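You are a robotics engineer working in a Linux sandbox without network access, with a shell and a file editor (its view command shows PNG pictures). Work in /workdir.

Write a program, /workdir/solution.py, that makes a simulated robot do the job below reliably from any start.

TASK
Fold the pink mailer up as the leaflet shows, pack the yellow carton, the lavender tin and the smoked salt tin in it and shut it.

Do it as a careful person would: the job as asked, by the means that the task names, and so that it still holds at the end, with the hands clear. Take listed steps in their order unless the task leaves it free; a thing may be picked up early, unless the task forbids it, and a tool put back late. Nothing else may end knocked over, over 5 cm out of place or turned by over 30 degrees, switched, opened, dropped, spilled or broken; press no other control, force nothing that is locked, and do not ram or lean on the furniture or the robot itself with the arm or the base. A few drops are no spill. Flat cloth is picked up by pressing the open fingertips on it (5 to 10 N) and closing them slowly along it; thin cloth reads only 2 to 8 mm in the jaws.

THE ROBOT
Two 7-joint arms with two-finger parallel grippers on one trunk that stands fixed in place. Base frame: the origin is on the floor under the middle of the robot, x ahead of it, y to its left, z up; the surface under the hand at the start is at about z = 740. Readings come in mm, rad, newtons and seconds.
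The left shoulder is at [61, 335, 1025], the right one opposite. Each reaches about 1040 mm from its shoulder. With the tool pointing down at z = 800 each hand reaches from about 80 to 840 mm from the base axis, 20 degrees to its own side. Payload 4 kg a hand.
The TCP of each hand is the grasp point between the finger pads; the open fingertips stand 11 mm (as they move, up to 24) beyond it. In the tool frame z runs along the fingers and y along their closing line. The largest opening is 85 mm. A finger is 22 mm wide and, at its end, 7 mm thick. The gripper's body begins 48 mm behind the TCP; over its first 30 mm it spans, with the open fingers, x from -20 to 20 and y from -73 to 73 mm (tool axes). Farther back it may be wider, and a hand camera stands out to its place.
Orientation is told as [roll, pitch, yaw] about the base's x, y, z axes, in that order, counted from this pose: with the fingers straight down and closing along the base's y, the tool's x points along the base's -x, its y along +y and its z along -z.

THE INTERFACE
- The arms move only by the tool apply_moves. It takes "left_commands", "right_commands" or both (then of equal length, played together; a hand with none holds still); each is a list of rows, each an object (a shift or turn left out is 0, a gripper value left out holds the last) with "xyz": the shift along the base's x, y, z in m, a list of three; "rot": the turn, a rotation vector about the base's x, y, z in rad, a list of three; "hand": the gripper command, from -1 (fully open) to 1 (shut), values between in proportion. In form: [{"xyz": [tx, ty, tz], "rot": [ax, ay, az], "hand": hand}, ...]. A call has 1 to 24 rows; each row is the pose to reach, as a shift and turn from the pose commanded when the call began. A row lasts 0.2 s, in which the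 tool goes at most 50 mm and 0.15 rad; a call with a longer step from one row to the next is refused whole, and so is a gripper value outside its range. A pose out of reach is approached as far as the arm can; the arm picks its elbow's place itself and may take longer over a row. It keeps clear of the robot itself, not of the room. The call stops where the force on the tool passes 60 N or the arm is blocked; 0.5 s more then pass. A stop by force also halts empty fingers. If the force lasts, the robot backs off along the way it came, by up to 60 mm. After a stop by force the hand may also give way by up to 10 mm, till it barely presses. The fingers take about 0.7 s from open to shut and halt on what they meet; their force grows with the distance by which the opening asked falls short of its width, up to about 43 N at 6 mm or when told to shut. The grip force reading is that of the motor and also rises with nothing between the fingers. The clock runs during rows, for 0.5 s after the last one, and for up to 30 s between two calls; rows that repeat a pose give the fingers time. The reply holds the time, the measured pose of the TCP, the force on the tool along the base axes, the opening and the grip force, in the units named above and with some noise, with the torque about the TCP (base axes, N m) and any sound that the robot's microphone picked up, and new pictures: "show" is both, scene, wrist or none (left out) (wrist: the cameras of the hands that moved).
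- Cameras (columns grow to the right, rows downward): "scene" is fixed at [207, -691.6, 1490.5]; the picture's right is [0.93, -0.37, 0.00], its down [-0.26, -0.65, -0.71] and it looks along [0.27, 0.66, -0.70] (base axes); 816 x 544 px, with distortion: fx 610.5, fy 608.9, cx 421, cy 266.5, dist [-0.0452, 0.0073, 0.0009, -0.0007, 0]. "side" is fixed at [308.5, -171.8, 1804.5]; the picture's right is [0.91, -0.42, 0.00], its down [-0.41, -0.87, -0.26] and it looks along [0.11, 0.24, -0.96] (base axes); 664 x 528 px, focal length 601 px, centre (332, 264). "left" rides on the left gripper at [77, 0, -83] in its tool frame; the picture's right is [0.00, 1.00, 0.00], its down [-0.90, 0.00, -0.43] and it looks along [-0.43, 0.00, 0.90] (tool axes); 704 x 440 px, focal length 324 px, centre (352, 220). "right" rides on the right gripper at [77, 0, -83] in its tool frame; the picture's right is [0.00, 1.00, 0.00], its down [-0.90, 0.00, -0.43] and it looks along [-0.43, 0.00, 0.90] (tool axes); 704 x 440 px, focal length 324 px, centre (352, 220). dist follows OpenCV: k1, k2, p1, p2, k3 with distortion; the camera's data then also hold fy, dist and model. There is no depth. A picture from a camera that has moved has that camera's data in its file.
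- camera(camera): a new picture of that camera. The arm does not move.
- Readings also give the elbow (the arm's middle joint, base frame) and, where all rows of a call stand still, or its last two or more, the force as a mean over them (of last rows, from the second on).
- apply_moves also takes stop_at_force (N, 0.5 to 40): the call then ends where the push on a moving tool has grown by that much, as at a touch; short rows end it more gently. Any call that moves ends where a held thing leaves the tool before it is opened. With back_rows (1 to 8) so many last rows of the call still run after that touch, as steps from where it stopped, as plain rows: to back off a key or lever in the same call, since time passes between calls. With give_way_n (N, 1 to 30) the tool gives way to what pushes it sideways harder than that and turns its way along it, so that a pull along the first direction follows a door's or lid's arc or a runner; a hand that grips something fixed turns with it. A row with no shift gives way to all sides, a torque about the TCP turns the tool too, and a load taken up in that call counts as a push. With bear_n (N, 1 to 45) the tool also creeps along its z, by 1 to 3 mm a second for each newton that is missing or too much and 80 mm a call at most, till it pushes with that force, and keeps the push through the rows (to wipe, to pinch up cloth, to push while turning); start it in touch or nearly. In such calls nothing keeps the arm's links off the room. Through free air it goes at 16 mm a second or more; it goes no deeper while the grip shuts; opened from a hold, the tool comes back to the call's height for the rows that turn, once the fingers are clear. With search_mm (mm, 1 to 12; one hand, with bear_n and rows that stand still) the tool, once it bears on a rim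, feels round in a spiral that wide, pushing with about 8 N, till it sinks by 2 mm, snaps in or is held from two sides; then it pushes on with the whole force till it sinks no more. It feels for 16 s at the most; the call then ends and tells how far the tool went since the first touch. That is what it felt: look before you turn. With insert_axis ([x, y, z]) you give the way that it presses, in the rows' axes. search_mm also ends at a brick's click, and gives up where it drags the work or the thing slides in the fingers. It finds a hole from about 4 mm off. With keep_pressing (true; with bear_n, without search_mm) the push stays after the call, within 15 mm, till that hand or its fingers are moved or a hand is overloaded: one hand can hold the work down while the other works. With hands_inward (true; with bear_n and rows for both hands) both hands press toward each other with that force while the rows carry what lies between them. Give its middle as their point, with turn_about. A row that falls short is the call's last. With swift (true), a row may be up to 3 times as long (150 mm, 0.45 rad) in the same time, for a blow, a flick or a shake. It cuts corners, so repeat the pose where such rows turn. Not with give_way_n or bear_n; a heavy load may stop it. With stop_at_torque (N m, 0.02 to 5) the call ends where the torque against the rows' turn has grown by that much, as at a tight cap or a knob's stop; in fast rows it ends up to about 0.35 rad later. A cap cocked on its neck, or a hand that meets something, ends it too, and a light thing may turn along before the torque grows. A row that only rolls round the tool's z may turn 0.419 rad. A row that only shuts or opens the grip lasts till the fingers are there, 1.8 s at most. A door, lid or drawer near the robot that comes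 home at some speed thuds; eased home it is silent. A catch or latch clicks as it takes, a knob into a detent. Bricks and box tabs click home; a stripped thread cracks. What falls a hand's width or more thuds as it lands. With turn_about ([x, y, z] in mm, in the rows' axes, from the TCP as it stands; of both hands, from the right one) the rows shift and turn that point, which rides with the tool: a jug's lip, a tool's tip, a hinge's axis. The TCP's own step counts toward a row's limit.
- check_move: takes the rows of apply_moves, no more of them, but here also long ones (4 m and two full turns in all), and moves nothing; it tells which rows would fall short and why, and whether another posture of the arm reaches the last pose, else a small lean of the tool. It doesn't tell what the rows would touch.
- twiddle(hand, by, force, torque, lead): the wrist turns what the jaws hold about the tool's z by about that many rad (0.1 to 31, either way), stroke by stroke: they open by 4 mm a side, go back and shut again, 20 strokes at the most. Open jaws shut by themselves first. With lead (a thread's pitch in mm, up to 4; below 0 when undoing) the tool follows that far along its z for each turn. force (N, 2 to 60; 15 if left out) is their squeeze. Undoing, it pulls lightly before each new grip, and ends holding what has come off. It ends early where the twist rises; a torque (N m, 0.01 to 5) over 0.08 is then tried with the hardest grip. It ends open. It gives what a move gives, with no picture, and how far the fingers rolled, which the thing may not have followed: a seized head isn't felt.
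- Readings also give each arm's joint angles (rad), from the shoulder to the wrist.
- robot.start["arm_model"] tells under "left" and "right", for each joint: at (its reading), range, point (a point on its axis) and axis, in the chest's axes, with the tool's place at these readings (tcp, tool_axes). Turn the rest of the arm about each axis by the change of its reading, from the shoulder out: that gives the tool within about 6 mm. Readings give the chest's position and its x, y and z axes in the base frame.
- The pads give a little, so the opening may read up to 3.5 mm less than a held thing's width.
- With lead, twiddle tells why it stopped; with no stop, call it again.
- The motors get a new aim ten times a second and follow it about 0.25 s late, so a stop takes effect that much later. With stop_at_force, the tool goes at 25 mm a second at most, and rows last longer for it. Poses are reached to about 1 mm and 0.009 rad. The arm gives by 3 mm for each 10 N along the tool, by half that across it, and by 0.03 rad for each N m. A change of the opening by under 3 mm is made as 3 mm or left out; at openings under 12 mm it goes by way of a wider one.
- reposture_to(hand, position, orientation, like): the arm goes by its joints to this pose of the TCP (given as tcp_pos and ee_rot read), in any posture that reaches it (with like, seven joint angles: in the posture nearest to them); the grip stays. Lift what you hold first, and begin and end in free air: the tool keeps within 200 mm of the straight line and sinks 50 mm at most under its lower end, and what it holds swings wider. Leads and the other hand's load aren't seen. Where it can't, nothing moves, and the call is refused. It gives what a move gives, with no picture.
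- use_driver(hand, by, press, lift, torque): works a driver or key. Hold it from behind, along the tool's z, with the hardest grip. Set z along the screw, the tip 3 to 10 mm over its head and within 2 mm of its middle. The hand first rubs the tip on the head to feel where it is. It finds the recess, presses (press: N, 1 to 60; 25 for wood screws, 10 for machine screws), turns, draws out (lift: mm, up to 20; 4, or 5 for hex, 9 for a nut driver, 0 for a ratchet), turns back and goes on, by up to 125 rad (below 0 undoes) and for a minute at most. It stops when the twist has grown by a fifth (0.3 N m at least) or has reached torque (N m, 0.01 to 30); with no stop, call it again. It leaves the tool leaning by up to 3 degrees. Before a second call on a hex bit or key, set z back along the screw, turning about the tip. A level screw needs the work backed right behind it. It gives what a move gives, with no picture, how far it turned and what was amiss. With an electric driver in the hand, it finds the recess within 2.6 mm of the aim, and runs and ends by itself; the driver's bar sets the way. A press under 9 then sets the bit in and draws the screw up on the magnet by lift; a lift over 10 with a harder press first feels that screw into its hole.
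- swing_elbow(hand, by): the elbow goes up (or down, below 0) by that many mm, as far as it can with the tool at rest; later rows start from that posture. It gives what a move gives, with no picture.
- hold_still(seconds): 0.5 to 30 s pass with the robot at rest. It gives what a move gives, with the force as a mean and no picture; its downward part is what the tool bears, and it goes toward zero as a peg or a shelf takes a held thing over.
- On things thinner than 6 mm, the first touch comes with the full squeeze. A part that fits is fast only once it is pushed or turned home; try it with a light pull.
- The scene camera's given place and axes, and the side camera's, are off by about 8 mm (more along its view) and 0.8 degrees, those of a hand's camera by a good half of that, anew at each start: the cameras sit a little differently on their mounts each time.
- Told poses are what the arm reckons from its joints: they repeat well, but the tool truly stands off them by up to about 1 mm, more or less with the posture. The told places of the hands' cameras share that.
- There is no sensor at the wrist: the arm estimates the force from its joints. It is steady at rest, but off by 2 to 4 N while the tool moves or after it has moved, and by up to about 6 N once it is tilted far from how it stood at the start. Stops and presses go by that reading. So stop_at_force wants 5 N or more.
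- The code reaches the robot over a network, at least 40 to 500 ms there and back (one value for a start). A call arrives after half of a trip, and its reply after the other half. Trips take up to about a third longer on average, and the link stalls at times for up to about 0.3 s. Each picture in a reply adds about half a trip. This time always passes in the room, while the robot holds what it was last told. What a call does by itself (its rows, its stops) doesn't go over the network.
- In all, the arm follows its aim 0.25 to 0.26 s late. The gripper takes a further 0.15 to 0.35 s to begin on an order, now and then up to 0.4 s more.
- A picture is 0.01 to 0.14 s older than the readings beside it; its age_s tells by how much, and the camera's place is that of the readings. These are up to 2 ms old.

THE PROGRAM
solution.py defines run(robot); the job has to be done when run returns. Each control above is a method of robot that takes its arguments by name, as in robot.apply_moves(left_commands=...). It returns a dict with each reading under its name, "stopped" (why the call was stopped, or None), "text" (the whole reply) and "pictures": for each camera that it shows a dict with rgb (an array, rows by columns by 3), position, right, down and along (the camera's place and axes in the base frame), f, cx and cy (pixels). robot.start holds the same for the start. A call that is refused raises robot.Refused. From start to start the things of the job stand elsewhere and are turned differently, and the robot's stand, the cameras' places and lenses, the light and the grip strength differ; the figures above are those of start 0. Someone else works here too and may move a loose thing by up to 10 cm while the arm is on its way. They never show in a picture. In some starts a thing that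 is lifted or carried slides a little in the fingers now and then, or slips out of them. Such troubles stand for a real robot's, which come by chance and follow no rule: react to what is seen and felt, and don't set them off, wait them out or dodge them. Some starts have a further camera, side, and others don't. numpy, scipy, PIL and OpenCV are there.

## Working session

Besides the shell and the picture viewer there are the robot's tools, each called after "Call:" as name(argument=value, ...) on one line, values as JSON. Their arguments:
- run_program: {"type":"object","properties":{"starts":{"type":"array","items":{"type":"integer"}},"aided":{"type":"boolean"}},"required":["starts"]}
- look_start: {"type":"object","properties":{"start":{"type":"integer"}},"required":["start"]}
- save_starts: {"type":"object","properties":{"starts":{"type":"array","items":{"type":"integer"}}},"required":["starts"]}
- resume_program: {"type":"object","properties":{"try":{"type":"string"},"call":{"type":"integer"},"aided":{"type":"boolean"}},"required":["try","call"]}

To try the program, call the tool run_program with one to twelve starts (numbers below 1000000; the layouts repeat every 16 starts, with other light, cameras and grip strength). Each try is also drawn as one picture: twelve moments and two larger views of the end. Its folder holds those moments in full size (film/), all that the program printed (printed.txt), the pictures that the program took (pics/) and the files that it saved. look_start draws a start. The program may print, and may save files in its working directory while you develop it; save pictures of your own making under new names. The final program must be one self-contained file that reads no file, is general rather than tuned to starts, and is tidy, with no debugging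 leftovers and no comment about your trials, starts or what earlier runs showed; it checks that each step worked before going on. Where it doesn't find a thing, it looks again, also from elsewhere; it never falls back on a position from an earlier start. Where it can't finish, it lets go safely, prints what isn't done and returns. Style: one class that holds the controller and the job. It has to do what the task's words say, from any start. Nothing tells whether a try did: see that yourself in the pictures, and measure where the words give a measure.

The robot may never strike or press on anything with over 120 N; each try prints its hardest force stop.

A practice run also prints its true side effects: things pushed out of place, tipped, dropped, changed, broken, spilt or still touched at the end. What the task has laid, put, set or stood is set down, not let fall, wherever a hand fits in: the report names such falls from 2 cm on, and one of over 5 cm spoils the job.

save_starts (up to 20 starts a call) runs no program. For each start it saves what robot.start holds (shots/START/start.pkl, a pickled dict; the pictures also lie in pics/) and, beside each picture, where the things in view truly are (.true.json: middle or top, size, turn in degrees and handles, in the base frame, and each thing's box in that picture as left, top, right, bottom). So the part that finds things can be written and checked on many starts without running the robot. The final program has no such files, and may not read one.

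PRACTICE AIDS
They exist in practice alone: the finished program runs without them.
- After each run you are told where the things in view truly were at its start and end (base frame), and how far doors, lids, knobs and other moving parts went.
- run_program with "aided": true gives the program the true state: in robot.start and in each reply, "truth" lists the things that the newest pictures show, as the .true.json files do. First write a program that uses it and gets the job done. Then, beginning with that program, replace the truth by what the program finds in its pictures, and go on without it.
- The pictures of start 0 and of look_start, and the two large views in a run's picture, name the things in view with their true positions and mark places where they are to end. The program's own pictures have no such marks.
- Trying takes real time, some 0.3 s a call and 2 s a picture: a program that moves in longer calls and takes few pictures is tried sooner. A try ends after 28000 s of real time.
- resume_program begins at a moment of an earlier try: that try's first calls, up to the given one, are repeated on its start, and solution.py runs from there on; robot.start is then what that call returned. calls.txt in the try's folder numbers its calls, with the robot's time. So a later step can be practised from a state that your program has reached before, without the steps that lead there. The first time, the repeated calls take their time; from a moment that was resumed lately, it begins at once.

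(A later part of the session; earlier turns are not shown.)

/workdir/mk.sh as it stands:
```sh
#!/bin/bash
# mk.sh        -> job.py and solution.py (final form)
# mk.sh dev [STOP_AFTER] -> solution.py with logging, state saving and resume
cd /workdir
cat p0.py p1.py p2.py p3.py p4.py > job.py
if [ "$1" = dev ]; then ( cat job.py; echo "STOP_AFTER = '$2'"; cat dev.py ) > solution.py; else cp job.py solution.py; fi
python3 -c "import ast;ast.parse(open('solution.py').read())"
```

Call:
run_program(starts=[183,180,186,191], aided=true)

```text
start 183: the program ran to its end; ended at 680 s after 374 calls; force stops 1, the hardest at 60 N; side effects: none; picture: runs/087_start183/film.png
truly, at the start (base frame, mm): pink mailer middle [497.0, 164.0, 741.0], turned -91.0 degrees; yellow carton middle [622.0, -260.0, 755.0], turned -68.0 degrees; pink mailer inside top [501.0, 163.0, 743.0], turned -91.0 degrees; lavender tin middle [771.0, -200.0, 756.0], turned -68.0 degrees; smoked salt tin middle [697.0, -230.0, 756.0], turned -68.0 degrees; pink mailer left outer wall middle [500.0, 282.0, 741.0], turned to -0.0 degrees (shut 90.0, open 0.0); pink mailer left wall top middle [500.0, 316.0, 741.0], turned to 0.0 degrees (shut 90.0, open 0.0); pink mailer left front ear middle [416.0, 274.0, 741.0], turned to -0.0 degrees (shut 90.0, open 0.0); pink mailer left back ear middle [583.0, 270.0, 741.0], turned to 0.0 degrees (shut 90.0, open 0.0); pink mailer front wall middle [413.0, 165.0, 741.0], turned to 0.0 degrees (shut 90.0, open 0.0); pink mailer back wall middle [582.0, 162.0, 741.0], turned to -0.0 degrees (shut 90.0, open 0.0); pink mailer left inner wall middle [501.0, 350.0, 741.0], turned to 0.0 degrees (shut 90.0, open 0.0); pink mailer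 left lid wing middle [667.0, 259.0, 741.0], turned to 0.0 degrees (shut 90.0, open 0.0); pink mailer right outer wall middle [495.0, 45.0, 741.0], turned to -0.0 degrees (shut 90.0, open 0.0); pink mailer lid middle [665.0, 160.0, 741.0], turned to -0.0 degrees (shut 90.0, open 0.0); pink mailer right front ear middle [412.0, 57.0, 741.0], turned to -0.0 degrees (shut 90.0, open 0.0)
truly, at the end (base frame, mm): pink mailer middle [455.0, 231.0, 741.0], turned -90.0 degrees; yellow carton middle [429.0, 232.0, 754.0], turned 89.0 degrees; pink mailer inside top [459.0, 231.0, 743.0], turned -90.0 degrees; lavender tin middle [477.0, 277.0, 755.0], turned 43.0 degrees; smoked salt tin middle [477.0, 213.0, 755.0], turned -104.0 degrees; pink mailer right lid wing middle [510.0, 131.0, 855.0], turned to 0.1 degrees (shut 90.0, open 0.0); pink mailer left lid wing middle [510.0, 330.0, 855.0], turned to 0.7 degrees (shut 90.0, open 0.0); pink mailer right wall top middle [455.0, 146.0, 802.0], turned to 91.7 degrees (shut 90.0, open 0.0); pink mailer left wall top middle [455.0, 316.0, 802.0], turned to 93.0 degrees (shut 90.0, open 0.0); pink mailer right outer wall middle [455.0, 142.0, 772.0], turned to 89.5 degrees (shut 90.0, open 0.0); pink mailer left outer wall middle [455.0, 319.0, 772.0], turned to 89.6 degrees (shut 90.0, open 0.0); pink mailer right inner wall middle [455.0, 150.0, 772.0], turned to 87.6 degrees (shut 90.0, open 0.0); pink mailer left inner wall middle [455.0, 312.0, 772.0], turned to 86.3 degrees (shut 90.0, open 0.0); pink mailer tuck flap middle [510.0, 231.0, 934.0], turned to 0.9 degrees (shut 90.0, open 0.0); pink mailer lid middle [510.0, 231.0, 855.0], turned to 0.6 degrees (shut 90.0, open 0.0); pink mailer front wall middle [401.0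, 231.0, 772.0], turned to 90.1 degrees (shut 90.0, open 0.0)
truly, parts that move: pink mailer left outer wall turns from 90 (shut) to 0 (open) degrees: -0 at the start, -0 to 90.4 on the way, 89.6 at the end; pink mailer left wall top turns from 90 (shut) to 0 (open) degrees: 0 at the start, -0.7 to 99 on the way, 93 at the end; pink mailer left front ear turns from 90 (shut) to 0 (open) degrees: -0 at the start, -63.6 to 157.8 on the way, 89.5 at the end; pink mailer left back ear turns from 90 (shut) to 0 (open) degrees: 0 at the start, -78.8 to 157.4 on the way, 89.5 at the end; pink mailer front wall turns from 90 (shut) to 0 (open) degrees: 0 at the start, 0 to 158.4 on the way, 90.1 at the end; pink mailer back wall turns from 90 (shut) to 0 (open) degrees: -0 at the start, -0.1 to 163.6 on the way, 89.3 at the end; pink mailer left inner wall turns from 90 (shut) to 0 (open) degrees: 0 at the start, 0 to 109.2 on the way, 86.3 at the end; pink mailer left lid wing turns from 90 (shut) to 0 (open) degrees: 0 at the start, 0 to 0.9 on the way, 0.7 at the end
folding the right ears: stopped in row 14 (left hand): the force on the tool passed its limit at 60 N (the readings are from after the stop); the commanded pose is now the measured one
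71-97 216s right ears x2 sup 0.93 front=83(84) back=89(88) rfe=88(88) rbe=86(85)
STOOD label -18 at X,Y [260.8  38.5] lavender [489. -37. 763.] tilt 86
packing the lavender tin: dropped
  stance [488.6 -36.7] -15.0 true [489. -37. 763.] 86
  stance [494.6 -51.7] [0. 0. 1.] true [490. -68. 752.] 0
214-297 550s lavender tin x2 sup 0.93
packing the smoked salt tin: stopped in row 7 (right hand): the held thing left the tool; the commanded pose is now the measured one
  stance [ 586.1 -128.4] 45.0 true [ 585. -128.  763.] 86
  stance [ 586.1 -160.4] [0. 0. 1.] true [ 587. -160.  752.] 0
305-374 679s smoked salt tin x2 sup 0.94
stop

start 180: the program ran to its end; ended at 729 s after 392 calls; force stops 0; side effects: none; picture: runs/087_start180/film.png
truly, at the start (base frame, mm): pink mailer middle [403.0, 201.0, 741.0], turned -20.0 degrees; yellow carton middle [501.0, -37.0, 755.0], turned -104.0 degrees; pink mailer inside top [404.0, 205.0, 743.0], turned -20.0 degrees; lavender tin middle [657.0, -74.0, 756.0], turned -104.0 degrees; smoked salt tin middle [579.0, -55.0, 756.0], turned -104.0 degrees; orange prep tray middle [577.0, -55.0, 745.0], turned -104.0 degrees; pink mailer right back ear middle [533.0, 242.0, 741.0], turned to 0.0 degrees (shut 90.0, open 0.0); pink mailer back wall middle [432.0, 281.0, 741.0], turned to -0.0 degrees (shut 90.0, open 0.0); pink mailer right outer wall middle [514.0, 160.0, 741.0], turned to -0.0 degrees (shut 90.0, open 0.0); pink mailer right lid wing middle [554.0, 324.0, 741.0], turned to 0.0 degrees (shut 90.0, open 0.0); pink mailer right wall top middle [546.0, 148.0, 741.0], turned to 0.0 degrees (shut 90.0, open 0.0); pink mailer right front ear middle [476.0, 86.0, 741.0], turned to -0.0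 degrees (shut 90.0, open 0.0); pink mailer lid middle [461.0, 359.0, 741.0], turned to -0.0 degrees (shut 90.0, open 0.0); pink mailer right inner wall middle [577.0, 137.0, 741.0], turned to 0.0 degrees (shut 90.0, open 0.0); napkin middle [576.0, -334.0, 757.0], its own corners [[554.0, -335.0, 740.0], [508.0, -407.0, 741.0], [603.0, -336.0, 741.0], [611.0, -210.0, 743.0]], 23% lying open; pink mailer front wall middle [374.0, 123.0, 741.0], turned to 0.0 degrees (shut 90.0, open 0.0)
truly, at the end (base frame, mm): pink mailer middle [423.0, 244.0, 741.0], turned -87.0 degrees; yellow carton middle [400.0, 243.0, 754.0], turned -88.0 degrees; pink mailer inside top [427.0, 244.0, 743.0], turned -87.0 degrees; lavender tin middle [444.0, 291.0, 755.0], turned -7.0 degrees; smoked salt tin middle [446.0, 227.0, 755.0], turned -7.0 degrees; pink mailer left lid wing middle [474.0, 346.0, 855.0], turned to 0.7 degrees (shut 90.0, open 0.0); pink mailer right lid wing middle [484.0, 147.0, 855.0], turned to -1.0 degrees (shut 90.0, open 0.0); pink mailer right wall top middle [426.0, 159.0, 802.0], turned to 92.6 degrees (shut 90.0, open 0.0); pink mailer left wall top middle [419.0, 329.0, 802.0], turned to 93.7 degrees (shut 90.0, open 0.0); pink mailer right outer wall middle [427.0, 156.0, 772.0], turned to 89.6 degrees (shut 90.0, open 0.0); pink mailer left outer wall middle [419.0, 333.0, 772.0], turned to 89.6 degrees (shut 90.0, open 0.0); pink mailer right inner wall middle [426.0, 163.0, 772.0], turned to 86.8 degrees (shut 90.0, open 0.0); pink mailer left inner wall middle [419.0, 325.0, 772.0], turned to 85.6 degrees (shut 90.0, open 0.0); pink mailer tuck flap middle [481.0, 247.0, 934.0], turned to 1.0 degrees (shut 90.0, open 0.0); pink mailer lid middle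 [479.0, 247.0, 855.0], turned to -1.4 degrees (shut 90.0, open 0.0); pink mailer front wall middle [369.0, 242.0, 772.0], turned to 90.1 degrees (shut 90.0, open 0.0)
truly, parts that move: pink mailer right back ear turns from 90 (shut) to 0 (open) degrees: 0 at the start, -78.8 to 170.7 on the way, 89.5 at the end; pink mailer back wall turns from 90 (shut) to 0 (open) degrees: -0 at the start, -0.1 to 163.6 on the way, 89.4 at the end; pink mailer right outer wall turns from 90 (shut) to 0 (open) degrees: -0 at the start, -0 to 90.4 on the way, 89.6 at the end; pink mailer right lid wing turns from 90 (shut) to 0 (open) degrees: 0 at the start, -1 to 0.6 on the way, -1 at the end; pink mailer right wall top turns from 90 (shut) to 0 (open) degrees: 0 at the start, -0.6 to 98.9 on the way, 92.6 at the end; pink mailer right front ear turns from 90 (shut) to 0 (open) degrees: -0 at the start, -67.5 to 160 on the way, 89.5 at the end; pink mailer lid turns from 90 (shut) to 0 (open) degrees: -0 at the start, -1.4 to 8.5 on the way, -1.4 at the end; pink mailer right inner wall turns from 90 (shut) to 0 (open) degrees: 0 at the start, 0 to 108.3 on the way, 86.8 at the end
STOOD label 24 at X,Y [196.  -10.7] lavender [415.  35. 763.] tilt 86
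packing the lavender tin: dropped
  stance [413.9  38. ] 15.0 true [415.  35. 763.] 86
  stance [416.  11.] [0. 0. 1.] true [417.   9. 752.] 0
202-297 544s lavender tin x2 sup 0.90
STOOD label -160 at X,Y [157.5  -4.1] smoked [421.  80. 763.] tilt 86
packing the smoked salt tin: dropped
  stance [421.   80.4] -165.0 true [421.  80. 763.] 86
  stance [421.   48.4] [0. 0. 1.] true [420.  48. 752.] 0
305-391 728s smoked salt tin x2 sup 0.72
stop

start 186: the program ran to its end; ended at 578 s after 349 calls; force stops 0; side effects: none; picture: runs/087_start186/film.png
truly, at the start (base frame, mm): pink mailer middle [455.0, 150.0, 741.0], turned -110.0 degrees; yellow carton middle [416.0, -212.0, 755.0], turned -107.0 degrees; pink mailer inside top [459.0, 149.0, 743.0], turned -110.0 degrees; lavender tin middle [569.0, -259.0, 756.0], turned -107.0 degrees; smoked salt tin middle [493.0, -235.0, 756.0], turned -107.0 degrees; pink mailer left outer wall middle [496.0, 262.0, 741.0], turned to -0.0 degrees (shut 90.0, open 0.0); pink mailer left back ear middle [570.0, 223.0, 741.0], turned to 0.0 degrees (shut 90.0, open 0.0); pink mailer left wall top middle [508.0, 294.0, 741.0], turned to 0.0 degrees (shut 90.0, open 0.0); pink mailer back wall middle [534.0, 121.0, 741.0], turned to -0.0 degrees (shut 90.0, open 0.0); pink mailer left front ear middle [415.0, 281.0, 741.0], turned to -0.0 degrees (shut 90.0, open 0.0); pink mailer left inner wall middle [519.0, 325.0, 741.0], turned to 0.0 degrees (shut 90.0, open 0.0); pink mailer front wall middle [376.0, 179.0, 741.0], turned to 0.0 degrees (shut 90.0, open 0.0); orange prep tray middle [491.0, -235.0, 745.0], turned -107.0 degrees; pink mailer left lid wing middle [647.0, 185.0, 741.0],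 turned to 0.0 degrees (shut 90.0, open 0.0); pink mailer lid middle [612.0, 92.0, 741.0], turned to -0.0 degrees (shut 90.0, open 0.0); pink mailer right back ear middle [495.0, 19.0, 741.0], turned to 0.0 degrees (shut 90.0, open 0.0)
truly, at the end (base frame, mm): pink mailer middle [430.0, 241.0, 741.0], turned -84.0 degrees; yellow carton middle [406.0, 237.0, 754.0], turned -85.0 degrees; pink mailer inside top [434.0, 242.0, 743.0], turned -84.0 degrees; lavender tin middle [448.0, 288.0, 755.0], turned -5.0 degrees; smoked salt tin middle [456.0, 225.0, 755.0], turned 162.0 degrees; pink mailer left lid wing middle [474.0, 346.0, 855.0], turned to 0.6 degrees (shut 90.0, open 0.0); pink mailer right lid wing middle [494.0, 148.0, 855.0], turned to 0.1 degrees (shut 90.0, open 0.0); pink mailer left wall top middle [422.0, 326.0, 802.0], turned to 92.9 degrees (shut 90.0, open 0.0); pink mailer right wall top middle [439.0, 157.0, 802.0], turned to 91.9 degrees (shut 90.0, open 0.0); pink mailer left outer wall middle [421.0, 330.0, 772.0], turned to 89.6 degrees (shut 90.0, open 0.0); pink mailer right front ear middle [409.0, 154.0, 771.0], turned to 89.5 degrees (shut 90.0, open 0.0); pink mailer right outer wall middle [439.0, 153.0, 772.0], turned to 89.5 degrees (shut 90.0, open 0.0); pink mailer left inner wall middle [422.0, 322.0, 772.0], turned to 86.4 degrees (shut 90.0, open 0.0); pink mailer right inner wall middle [438.0, 160.0, 772.0], turned to 87.5 degrees (shut 90.0, open 0.0); pink mailer right back ear middle [469.0, 160.0, 771.0], turned to 89.5 degrees (shut 90.0, open 0.0); pink mailer tuck flap middle [484.0, 247.0, 934.0], turned to 1.0 degrees (shut 90.0, open 0.0)
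truly, parts that move: pink mailer left outer wall turns from 90 (shut) to 0 (open) degrees: -0 at the start, -0 to 90.4 on the way, 89.6 at the end; pink mailer left back ear turns from 90 (shut) to 0 (open) degrees: 0 at the start, -78.8 to 156.4 on the way, 89.5 at the end; pink mailer left wall top turns from 90 (shut) to 0 (open) degrees: 0 at the start, -0.6 to 99.2 on the way, 92.9 at the end; pink mailer back wall turns from 90 (shut) to 0 (open) degrees: -0 at the start, -0.1 to 163.8 on the way, 89.4 at the end; pink mailer left front ear turns from 90 (shut) to 0 (open) degrees: -0 at the start, -66.1 to 158.4 on the way, 89.5 at the end; pink mailer left inner wall turns from 90 (shut) to 0 (open) degrees: 0 at the start, 0 to 109.2 on the way, 86.4 at the end; pink mailer front wall turns from 90 (shut) to 0 (open) degrees: 0 at the start, 0 to 159.1 on the way, 90.2 at the end; pink mailer left lid wing turns from 90 (shut) to 0 (open) degrees: 0 at the start, 0 to 0.8 on the way, 0.6 at the end
STOOD label 122 at X,Y [249.1 -24.8] lavender [405. -21. 763.] tilt 86
packing the lavender tin: dropped
  stance [404.6 -20.3] 120.0 true [405. -21. 763.] 86
  stance [404.6 -38.3] [0. 0. 1.] true [406. -40. 752.] 0
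200-288 488s lavender tin x2 sup 0.94
packing the smoked salt tin: stopped in row 11 (right hand): the held thing left the tool; the commanded pose is now the measured one
  stance [451.9 -54.1] [-0. -0. -1.] true [452. -54. 752.] 180
296-349 577s smoked salt tin x2 sup 0.94
stop

start 191: the program ran to its end; ended at 703 s after 396 calls; force stops 0; side effects: none; picture: runs/087_start191/film.png
truly, at the start (base frame, mm): pink mailer middle [440.0, 183.0, 741.0], turned -78.0 degrees; yellow carton middle [488.0, -304.0, 755.0], turned 7.0 degrees; pink mailer inside top [444.0, 184.0, 743.0], turned -78.0 degrees; lavender tin middle [468.0, -146.0, 756.0], turned 7.0 degrees; smoked salt tin middle [478.0, -225.0, 756.0], turned 7.0 degrees; pink mailer back wall middle [523.0, 201.0, 741.0], turned to -0.0 degrees (shut 90.0, open 0.0); pink mailer left back ear middle [499.0, 307.0, 741.0], turned to 0.0 degrees (shut 90.0, open 0.0); pink mailer left outer wall middle [415.0, 300.0, 741.0], turned to -0.0 degrees (shut 90.0, open 0.0); pink mailer lid middle [604.0, 218.0, 741.0], turned to -0.0 degrees (shut 90.0, open 0.0); pink mailer left lid wing middle [583.0, 315.0, 741.0], turned to 0.0 degrees (shut 90.0, open 0.0); pink mailer left wall top middle [408.0, 333.0, 741.0], turned to 0.0 degrees (shut 90.0, open 0.0); orange prep tray middle [478.0, -227.0, 745.0], turned 7.0 degrees; pink mailer front wall middle [358.0, 166.0, 741.0], turned to 0.0 degrees (shut 90.0, open 0.0); pink mailer right back ear middle [544.0, 94.0, 741.0], turned to 0.0 degrees (shut 90.0, open 0.0); pink mailer left inner wall middle [401.0, 365.0, 741.0], turned to 0.0 degrees (shut 90.0, open 0.0); pink mailer left front ear middle [336.0, 272.0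, 741.0], turned to -0.0 degrees (shut 90.0, open 0.0)
truly, at the end (base frame, mm): pink mailer middle [425.0, 232.0, 741.0], turned -90.0 degrees; yellow carton middle [402.0, 233.0, 754.0], turned 89.0 degrees; pink mailer inside top [429.0, 232.0, 743.0], turned -90.0 degrees; lavender tin middle [447.0, 279.0, 755.0], turned 98.0 degrees; smoked salt tin middle [447.0, 214.0, 755.0], turned 98.0 degrees; pink mailer left lid wing middle [480.0, 331.0, 855.0], turned to 0.7 degrees (shut 90.0, open 0.0); pink mailer right lid wing middle [480.0, 133.0, 855.0], turned to 0.2 degrees (shut 90.0, open 0.0); pink mailer right wall top middle [425.0, 147.0, 802.0], turned to 91.9 degrees (shut 90.0, open 0.0); pink mailer left wall top middle [425.0, 317.0, 802.0], turned to 93.0 degrees (shut 90.0, open 0.0); pink mailer left outer wall middle [425.0, 321.0, 772.0], turned to 89.6 degrees (shut 90.0, open 0.0); pink mailer right outer wall middle [425.0, 144.0, 772.0], turned to 89.5 degrees (shut 90.0, open 0.0); pink mailer right inner wall middle [425.0, 151.0, 772.0], turned to 87.5 degrees (shut 90.0, open 0.0); pink mailer left inner wall middle [425.0, 313.0, 772.0], turned to 86.3 degrees (shut 90.0, open 0.0); pink mailer tuck flap middle [479.0, 232.0, 934.0], turned to 1.0 degrees (shut 90.0, open 0.0); pink mailer lid middle [480.0, 232.0, 855.0], turned to 0.7 degrees (shut 90.0, open 0.0); pink mailer front wall middle [371.0, 232.0, 772.0], turned to 90.1 degrees (shut 90.0, open 0.0)
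truly, parts that move: pink mailer back wall turns from 90 (shut) to 0 (open) degrees: -0 at the start, -0.1 to 163.6 on the way, 89.3 at the end; pink mailer left back ear turns from 90 (shut) to 0 (open) degrees: 0 at the start, -78.8 to 158.4 on the way, 89.5 at the end; pink mailer left outer wall turns from 90 (shut) to 0 (open) degrees: -0 at the start, -0.1 to 90.4 on the way, 89.6 at the end; pink mailer lid turns from 90 (shut) to 0 (open) degrees: -0 at the start, -1 to 8.5 on the way, 0.7 at the end; pink mailer left lid wing turns from 90 (shut) to 0 (open) degrees: 0 at the start, 0 to 0.8 on the way, 0.7 at the end; pink mailer left wall top turns from 90 (shut) to 0 (open) degrees: 0 at the start, -0.7 to 98.9 on the way, 93 at the end; pink mailer front wall turns from 90 (shut) to 0 (open) degrees: 0 at the start, 0 to 159.7 on the way, 90.1 at the end; pink mailer right back ear turns from 90 (shut) to 0 (open) degrees: 0 at the start, -78.8 to 169.7 on the way, 89.5 at the end
STOOD label -160 at X,Y [248. -11.] lavender [416. -13. 763.] tilt 86
packing the lavender tin: dropped
  stance [417.2 -12.3] -165.0 true [416. -13. 763.] 86
  stance [417. -41.] [0. 0. 1.] true [416. -43. 752.] 0
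202-295 528s lavender tin x2 sup 0.94
STOOD label 74 at X,Y [274.5 -13.8] smoked [412. -43. 763.] tilt 86
packing the smoked salt tin: dropped
  stance [411.4 -42.8] 75.0 true [412. -43. 763.] 86
  stance [411.4 -71.8] [0. 0. 1.] true [412. -74. 752.] 0
303-393 702s smoked salt tin x2 sup 0.94
stop
```

```bash
cd /workdir; grep -n "=====.*right ears" -A16 runs/087_start183/log.txt | cut -c1-210; grep -n "def fold_ears" -A48 p3.py;  grep -n "def hold_floor" -A25 p3.py
```

```text
68:[71 149s] ===== folding the right ears
69-[72 155s]   go L [-17.6   0.8  27.9] F[-0.8 -0.6 -0.4] o57.2 R [150.1 -33.4 151.1] F[ 0.4  0.8 -1.8] o30.1
70-[73 158s]   go L [-17.4   1.6   5.5] F[-3.4 -3.2 28.6] o57.2 R [150.3 -33.9 151.3] F[ 0.4  0.5 -1.8] o30.1
71-[74 158s] LOOK r sup 0.96 cpu 0.0 x=468 y=233 yaw=-87 front=93 back=100 lfe=-31 lbe=-46 rfe=-31 rbe=-45
72-[75 161s]   go L [-17.3   1.2   5.6] F[-3.5 -3.2 27.6] o58.0 R [174.5 -60.5  99.9] F[ 0.   0.2 -0.7] o0.0
73-[77 168s]   go L [-17.2   1.4   5.6] F[-3.6 -2.9 27.7] o58.0 R [ 61.2 -33.4  12.6] F[0.5 1.3 0.1] o0.0
74-[78 171s]   go L [-17.2   1.4   5.6] F[-3.6 -2.9 27.6] o58.0 R [158.8  -0.6  24.9] F[-0.1  0.5  0. ] o0.0
75-[79 175s] STOP stopped in row 14 (left hand): the force on the tool passed its limit at 60 N (the readings are from after the
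76-[79 175s]   go L [-17.8  -1.3   6.1] F[ 2.1 -0.4  2.9] o55.6 R [114.9  42.6  10.8] F[-1.  -0.2 -1.4] o0.0
77-[80 179s]   go L [-18.1 -21.6 244. ] F[-0.8  1.6 -1.8] o72.4 R [115.4  44.4  11.1] F[-0.5  1.1 -0.8] o0.0
78-[81 183s]   go L [-17.6 -21.1 243.9] F[-2.1  0.7 -2.8] o72.4 R [167.5  34.3 245.4] F[0.  0.7 0.9] o16.0
79-[82 187s]   go L [-150.7   -5.3  250.4] F[ 1.8  0.5 -3.3] o30.4 R [149.9 -23.3 250.5] F[ 0.6 -0.5 -1.6] o30.1
80-[83 188s]   go L [-150.2   -5.8  150.4] F[ 1.  -1.1 -1.5] o30.4 R [150.  -23.9 150.3] F[-0.7  1.9  0.6] o30.1
81-[85 188s] LOOK lr sup 0.91 cpu 1.1 x=460 y=234 yaw=-91 front=84 back=92 lfe=-31 lbe=-46 rfe=88 rbe=17
82-[86 194s]   go L [-17.2   0.3  28.2] F[-1.   1.6 -0.5] o57.6 R [152.3  -4.4 150.2] F[-0.4  2.1  0.1] o30.1
83-[87 197s]   go L [-17.4   0.3   5.7] F[-1.6 -5.  28.7] o57.6 R [152.4  -4.9 150.6] F[-0.4  2.1  0.3] o30.1
84-[88 197s] LOOK r sup 0.91 cpu 0.0 x=460 y=234 yaw=-91 front=84 back=92 lfe=-31 lbe=-46 rfe=88 rbe=17
296:    def fold_ears(self, hand):
297-        """The other hand holds the floor; a finger swings each ear of this side well past square."""
298-        s, holder = SIDES[hand], OTHER[hand]
299-        self.go(**{holder: [self.on_floor(holder, z) for z in (110, 70, 25)]})
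300-        self.press(holder, self.on_floor(holder, -9))
301-        self.confirm(hand)
302-        square = lean((s, 0), 50, (0, -1))
303-        self.go(**{hand: self.at((s * 175, -60, 100), square)})
304-        for end, name in ((-1, hand + ' front ear'), (1, hand + ' back ear')):
305-            def finger(angle, radius=33.0, z=13.0):
306-                x, y = radius * polar(angle)
307-                axes = lean((s, end * np.interp(angle, (-30, 60), (0, -0.25))), 50, (0, -1))
308-                return self.at((s * (84.5 + x), end * (56 - y), z), axes)
309-
310-            if self.model[name] >= EAR_FOLDED:
311-                continue
312-            way = [self.at((s * 170, -120, 60), square)] if end < 0 else [self.at((s * 165, 0, 25), square)]
313-            way += [self.at((s * 160, end * 118, 16), square), finger(-76, 60)]
314-            way += [finger(a, np.interp(a, (-60, -15), (44, 33))) for a in range(-60, 136, 15)]
315-            self.go(hold=5, **{hand: way})
316-            way = [finger(a) for a in (115, 95, 75, 55)] + [finger(45, 55, 20), self.at((s * 160, 0, 25), square)]
317-            self.go(**{hand: way})
318-            self.model[name] = 86.0
319-        self.go(**{hand: self.at((s * 185, -15, 100), lean((s, 0), 40, (0, -1))),
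320-                   holder: [self.on_floor(holder, z) for z in (25, 70, 110)]})
321-
322-    def lift_flap(self, hand, pivot, tilt):
323-        """The holding hand tilts the mailer about a line pivot mm to its side, a finger gets under the raised
324-        side flap and creases it by standing it up once."""
325-        s, holder = SIDES[hand], OTHER[hand]
326-        axes = lean((s, 0), 55, (-s, 0))
327-        level = self.aim[holder]
328-        yaw = turn(EZ, self.model['yaw'])
329-        line, roll = yaw @ (-s * pivot, 0, 0) + (self.model['x'], self.model['y'], TABLE), turn(yaw @ EY, -s * tilt)
330-        tilted = line + roll @ (level[0] - line), roll @ level[1], 0.0
331-        self.go(hold=1, **{hand: [self.at((s * 245, -10, 70), axes), self.at((s * 240, -10, 14), axes)],
332-                           holder: [level, tilted]})
333-        self.go(**{hand: self.at((s * 192, -10, 13), axes)})
334-        self.go(step=12, **{holder: level})
335-
336-        def finger(angle, push):
337-            return self.at(side_point(s, angle, 7, 6, 34) + (-s * push, -12, 0) - 11 * axes[:, 0], axes)
338-
339-        way = [finger(a, a / 30) for a in (*range(14, 92, 11), 91, 91)] + [finger(a, -2) for a in (78, 64, 50, 36, 24)]
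340-        way += [self.at((s * 235, -12, 50), axes), self.at((s * 215, -12, 120), lean((s, 0), 35, (-s, 0)), 30)]
341-        self.go(hold=1, **{hand: way})
342-
343-    def roll_flap(self, hand):
344-        """Stands the outer wall up with one open finger and rolls the inner wall over the ears, till the
```

```bash
cd /workdir; for r in 087_start186 087_start180; do echo == $r; sed -n '/===== packing the lavender/,$p' runs/$r/log.txt | grep "LOOK\|STOP\|=====" | cut -c1-90; done; sed -n '/===== packing the smoked/,$p' runs/087_start180/log.txt | sed 's/L \[[^R]*R /R /' | cut -c1-100 | sed -n 20,62p
```

```text
== 087_start186
[200 342s] ===== packing the lavender tin
[235 410s] LOOK lr sup 0.94 cpu 0.0 x=426 y=230 yaw=-90 front=90 back=90 lfe=90 lbe=90 lo=
[279 477s] LOOK l sup 0.95 cpu 0.0 x=426 y=230 yaw=-90 front=90 back=90 lfe=90 lbe=90 lo=9
[287 488s] LOOK lr sup 0.94 cpu 0.0 x=426 y=230 yaw=-90 front=90 back=90 lfe=90 lbe=90 lo=
[288 488s] ===== making room for the second tin
[295 502s] LOOK lr sup 0.94 cpu 0.0 x=426 y=230 yaw=-90 front=90 back=90 lfe=90 lbe=90 lo=
[296 502s] ===== packing the smoked salt tin
[306 520s] STOP stopped in row 11 (right hand): the held thing left the tool; the commande
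[312 529s] LOOK lr sup 0.94 cpu 0.1 x=430 y=242 yaw=-84 front=90 back=90 lfe=90 lbe=90 lo=
[340 565s] LOOK l sup 0.93 cpu 0.0 x=430 y=242 yaw=-85 front=90 back=90 lfe=90 lbe=90 lo=9
[348 577s] LOOK lr sup 0.94 cpu 0.0 x=430 y=242 yaw=-84 front=90 back=90 lfe=90 lbe=90 lo=
== 087_start180
[202 373s] ===== packing the lavender tin
[238 447s] LOOK lr sup 0.90 cpu 0.0 x=425 y=234 yaw=-90 front=90 back=90 lfe=90 lbe=90 lo=
[288 530s] LOOK l sup 0.89 cpu 0.0 x=423 y=235 yaw=-90 front=90 back=90 lfe=90 lbe=90 lo=9
[296 544s] LOOK lr sup 0.90 cpu 0.0 x=425 y=235 yaw=-90 front=90 back=90 lfe=90 lbe=90 lo=
[297 544s] ===== making room for the second tin
[304 561s] LOOK lr sup 0.90 cpu 0.0 x=425 y=235 yaw=-90 front=90 back=90 lfe=90 lbe=90 lo=
[305 561s] ===== packing the smoked salt tin
[337 639s] LOOK lr sup 0.92 cpu 0.0 x=422 y=246 yaw=-88 front=90 back=90 lfe=90 lbe=90 lo=
[382 716s] LOOK l sup 0.78 cpu 0.0 x=422 y=245 yaw=-88 front=90 back=90 lfe=90 lbe=90 lo=9
[390 728s] LOOK lr sup 0.72 cpu 0.0 x=423 y=245 yaw=-88 front=90 back=90 lfe=90 lbe=90 lo=
[324 601s]   go R [157.5  -4.3  17. ] F[ 0.6 -0.7  0.3] o54.8
[325 603s]   go R [158.   -4.2 100.9] F[ 1.7 -1.2 -2.5] o54.8
[326 607s] right hand out of reach, approached as far as the arm can: row 15 (row 15: joint 7 at its
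[327 609s] right hand out of reach, approached as far as the arm can: row 1 (row 1: joint 7 at its e
[327 609s]   go R [157.5  -4.7  99. ] F[ 0.1 -0.6 -0.4] o40.9
[327 609s]   go R [157.5  -4.7  99. ] F[ 0.1 -0.6 -0.4] o40.9
[329 611s]   go R [157.5  -4.7  99. ] F[ 0.1 -0.6 -0.5] o40.9
[330 614s] right hand out of reach, approached as far as the arm can: row 7 (row 7: joint 6, 7 at it
[330 614s]   go R [174.7  -4.5 183.4] F[-0.9 -2.  -1.6] o56.8
[331 618s]   go R [149.4 -15.7 249.6] F[ 0.2 -2.2 -2.5] o29.6
[332 619s]   go R [149.8 -16.2 149.1] F[ 0.1 -1.6  1.6] o29.6
[333 623s]   go R [279.  -26.8 329.8] F[-0.6 -1.  -1.2] o29.6
[335 639s]   go R [150.4 -16.5 150. ] F[-1.2 -1.8 -0.4] o29.6
[337 639s] LOOK lr sup 0.92 cpu 0.0 x=422 y=246 yaw=-88 front=90 back=90 lfe=90 lbe=90 lo=90 lt=90(9
[338 639s] SPOT smoked salt tin False [425.   80.4   0. ] ([421.0, 80.0, 763.0], 109.0, 86)
[339 641s]   go R [264.7  -4.9 249.7] F[-1.3 -0.8 -2.3] o62.3
[344 644s]   go R [264.4  -8.5 250. ] F[-0.2  0.4 -1.8] o62.3
[350 649s]   go R [164.   -5.9 109.9] F[ 0.6  0.7 -0.3] o62.3
[353 658s]   go R [164.4  -5.4 109.9] F[-0.  -1.5 -2.3] o62.3
[356 666s]   go R [164.4  -5.9  59.2] F[-0.2 -0.6  0.7] o49.9
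[357 668s]   go R [165.2  -6.   36.6] F[-0.5 -0.5  0.3] o49.9
[358 670s]   go R [164.1  -6.1  37.1] F[-0.1  0.1 -1.9] o25.2
[359 675s]   go R [197.7  -7.   35.4] F[-0.6 -2.  -0.9] o25.2
[360 679s]   go R [226.5  -7.3 112.2] F[-1.8 -2.  -2.6] o40.0
[361 682s]   go R [264.7  -8.8 250.1] F[-0.2 -1.3 -1.2] o62.1
[367 687s]   go R [196.5  -6.6 109.4] F[-0.  -0.1 -1.3] o62.1
[370 696s]   go R [196.7  -6.7 109.7] F[-0.6 -1.4 -1.4] o62.1
[373 707s]   go R [196.4  -7.1 109.9] F[ 0.7 -0.3 -1.7] o62.1
[374 707s] SPOT smoked salt tin True [420.2  49.2  20.2] ([420.0, 48.0, 752.0], -8.0, 0)
[375 708s]   go R [196.4  -8.3  41.4] F[ 0.2 -0.5  0.1] o62.1
[376 708s] SPOT smoked salt tin True [420.   49.4  20. ] ([420.0, 48.0, 752.0], -8.0, 0)
[377 710s]   go R [195.4  -7.3  37.3] F[ 0.7 -1.   0.8] o62.1
[378 711s]   go R [195.3  -7.2  13.1] F[ 0.5 -1.5  0.5] o62.1
[379 713s]   go R [195.7  -7.7  14.3] F[ 0.9 -0.7 -0.3] o46.4
[380 715s]   go R [195.9  -7.7  51.9] F[ 0.7 -0.6 -2.5] o46.4
[381 716s]   go R [184.7 -23.5  51.7] F[ 1.2  0.1 -1.7] o46.4
[382 716s] LOOK l sup 0.78 cpu 0.0 x=422 y=245 yaw=-88 front=90 back=90 lfe=90 lbe=90 lo=90 lt=90(94
[383 718s]   go R [18.5 19.6 88.4] F[ 0.5 -1.1 -1.8] o46.4
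[384 720s]   go R [18.8 22.9 27.8] F[ 0.8 -0.4 -1.4] o46.4
[385 721s]   go R [18.5 22.9 17.4] F[ 0.  -1.9  1.6] o46.4
[386 722s]   go R [18.6 23.3 38.5] F[ 0.3 -0.  -1.4] o52.5
[387 725s]   go R [129.2 -39.1 134.6] F[ 0.6  0.1 -1.4] o30.4
[388 728s]   go R [148.7 -18.7 149.4] F[-0.8 -2.5 -1.3] o30.4
```

```bash
cd /workdir; sed -n '/===== packing the smoked/,$p' runs/087_start186/log.txt | sed 's/L \[[^R]*R /R /' | cut -c1-110 | sed -n 1,22p; grep -l "passed its limit" runs/0[78]*/printed.txt
```

```text
[296 502s] ===== packing the smoked salt tin
[297 507s]   go R [465.6  66.  109.4] F[-0.5 -1.3 -1.9] o62.3
[298 507s] SPOT smoked salt tin True [ 491.8 -235.4   20. ] ([493.0, -235.0, 756.0], -107.0, 0)
[299 508s]   go R [464.1  64.6  41.8] F[ 0.  -0.4 -1.4] o62.3
[300 508s] SPOT smoked salt tin True [ 491.8 -235.4   20.1] ([493.0, -235.0, 756.0], -107.0, 0)
[301 509s]   go R [464.7  65.2  37.8] F[-0.1 -0.8 -1.4] o62.3
[302 510s]   go R [464.7  65.4  16.2] F[ 0.1 -2.4 -0.8] o62.3
[303 512s]   go R [465.1  65.4  16.6] F[ 0.2 -2.3 -2.8] o47.2
[304 514s]   go R [465.   64.8  50.4] F[ 0.2 -0.5 -4.8] o47.2
[305 517s]   go R [183.   32.8  75.9] F[ 1.9 -0.9 -2. ] o47.2
[306 520s] STOP stopped in row 11 (right hand): the held thing left the tool; the commanded pose is now the me
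[306 520s]   go R [182.9  34.2  75. ] F[-4.  -1.2 -2. ] o38.8
[307 522s]   go R [182.9  34.1  74.8] F[-4.  -1.2 -2. ] o40.2
[308 526s]   go R [250.9  32.9 253.4] F[-2.5  0.1 -3.4] o56.3
[309 528s]   go R [149.7 -15.  250.9] F[-0.2 -1.1 -1.8] o30.1
[310 529s]   go R [150.4 -14.8 150.8] F[-0.1 -0.1 -1.4] o30.1
[312 529s] LOOK lr sup 0.94 cpu 0.1 x=430 y=242 yaw=-84 front=90 back=90 lfe=90 lbe=90 lo=90 lt=90 li=90(86) r
[313 529s] SPOT smoked salt tin False [459.9  25.9   0. ] ([452.0, -54.0, 752.0], 157.0, 180)
[314 531s]   go R [317.4  -1.8 249.9] F[-1.4  0.1 -2.7] o61.6
[319 533s]   go R [395.8 -18.  249.8] F[-1.7  0.4 -1.5] o61.6
[325 538s]   go R [295.9  -7.9 109.4] F[-0.2 -0.9 -0.8] o61.6
[328 546s]   go R [296.1  -7.9 109.8] F[ 0.1 -1.7 -2. ] o61.6
runs/071_start123/printed.txt
runs/071_start130/printed.txt
runs/072_start130/printed.txt
runs/073_start137/printed.txt
runs/074_start137/printed.txt
runs/087_start183/printed.txt
```

```bash
cd /workdir; ./mk.sh; cp solution.py old/final_v8.py; diff old/final_v7.py solution.py; awk 'length>120' solution.py | wc -l; python3 -m pyflakes solution.py 2>&1 | head
```

```text
208a209
>         self.slipped = set()    # items that have fallen from the fingers
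470a472,494
>     def tin_stance(self, views, name):
>         """The place of a tin and the way that its label faces (up, down or level) that suit the views best."""
>         tints = [view['blue'] if 'lavender' in name else -view['red'] for view in views]
>         votes = [np.sign(tint - 0.14) * ~view['hidden'] for view, tint in zip(views, tints)]
> 
>         def score(stance):
>             place, facing = stance
>             middle = np.array([*place, self.ground(place) + 23.5 - 11 * abs(facing[2])])
>             rim, total = CIRCLE @ np.linalg.svd([facing])[2][1:], 0.0
>             body = middle + np.vstack([23.5 * rim + 12.5 * s * facing for s in (-1, 1)])
>             for view, vote in zip(views, votes):
>                 outline, label = (np.int32(self.project(view, points, self.model).round())
>                                   for points in (body, middle + 21 * rim + 12.5 * facing))
>                 mask = cv2.fillConvexPoly(np.zeros(vote.shape, np.uint8), cv2.convexHull(outline), 1)
>                 if (view['position'] - middle) @ facing > 12.5:
>                     cv2.fillConvexPoly(mask, label, 0)
>                 total += vote[mask > 0].sum()
>             return total
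> 
>         places = [self.items[name][:2] + (x, y) for x in range(-15, 16, 3) for y in range(-15, 16, 3)]
>         facings = [EZ, -EZ] + [np.array([*polar(heading), 0]) for heading in range(0, 360, 15)]
>         return max(((place, facing) for place in places for facing in facings), key=score)
> 
669a694
>                 self.slipped.add(name)
1156a1182,1209
>     def lay_flat(self, name):
>         """If a tin has landed on its rim, takes it by its faces and lowers it onto its bottom, away from the mailer."""
>         for _ in range(2):
>             self.search_item(name)
>             views = [self.picture('right')]
>             for axes in (self.grasp_axes(name), lean((0, -1), 21, (0, -1))):
>                 self.go(right=self.round_lid(self.in_base((*self.items[name][:2], 110), axes, 62)), hold=1)
>                 views.append(self.picture('right'))
>             place, facing = self.tin_stance(views, name)
>             if facing[2]:
>                 return
>             s = 1 if facing[0] > 0 else -1
>             foot = np.array([*place, self.ground(place) - TABLE])
>             across, turned = upright(s * np.cross(EZ, facing)[:2]), upright((-s, 0))
> 
>             def tilted(angle, opening, up=37):
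>                 tilt = turn(EX, angle)
>                 return self.in_base(foot + (0, -12.5, 2) + tilt @ (0, 12.5, up), tilt @ turned, opening)
> 
>             self.go(right=[self.in_base(foot + z * EZ, across, 50) for z in (110, 60)])
>             self.go(right=self.in_base(foot + 37 * EZ, across, 50), step=10, feel=12)
>             self.go(right=self.in_base(foot + 37 * EZ, across, 18), hold=3)
>             if self.gap('right') < 21:
>                 raise RuntimeError('the %s is not in the fingers' % name)
>             self.go(right=[self.in_base(foot + 44 * EZ, across, 18), tilted(0, 18, 42)] + [
>                 tilted(angle, 18) for angle in (15, 30, 40, 50)])
>             self.go(right=[tilted(50, 40)] * 3 + [tilted(50, 40, 60), tilted(30, 40, 120)], step=10)
> 
1192d1244
<         height = self.pick(name)
1193a1246,1248
>         if name in self.slipped and not carton:
>             self.lay_flat(name)
>         height = self.pick(name)
0
python3.13: No module named pyflakes
```

```bash
cd /workdir; sed -i 's/takes it by its faces and lowers it onto its bottom, away from the mailer/takes it by its faces and tilts it over onto its bottom/' p4.py; ./mk.sh; cp solution.py old/final_v8.py; grep -n "landed on its rim" solution.py; md5sum solution.py
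```

```text
1183:        """If a tin has landed on its rim, takes it by its faces and tilts it over onto its bottom."""
15e190c4896e38aa94ae10187aafb4f6  solution.py
```

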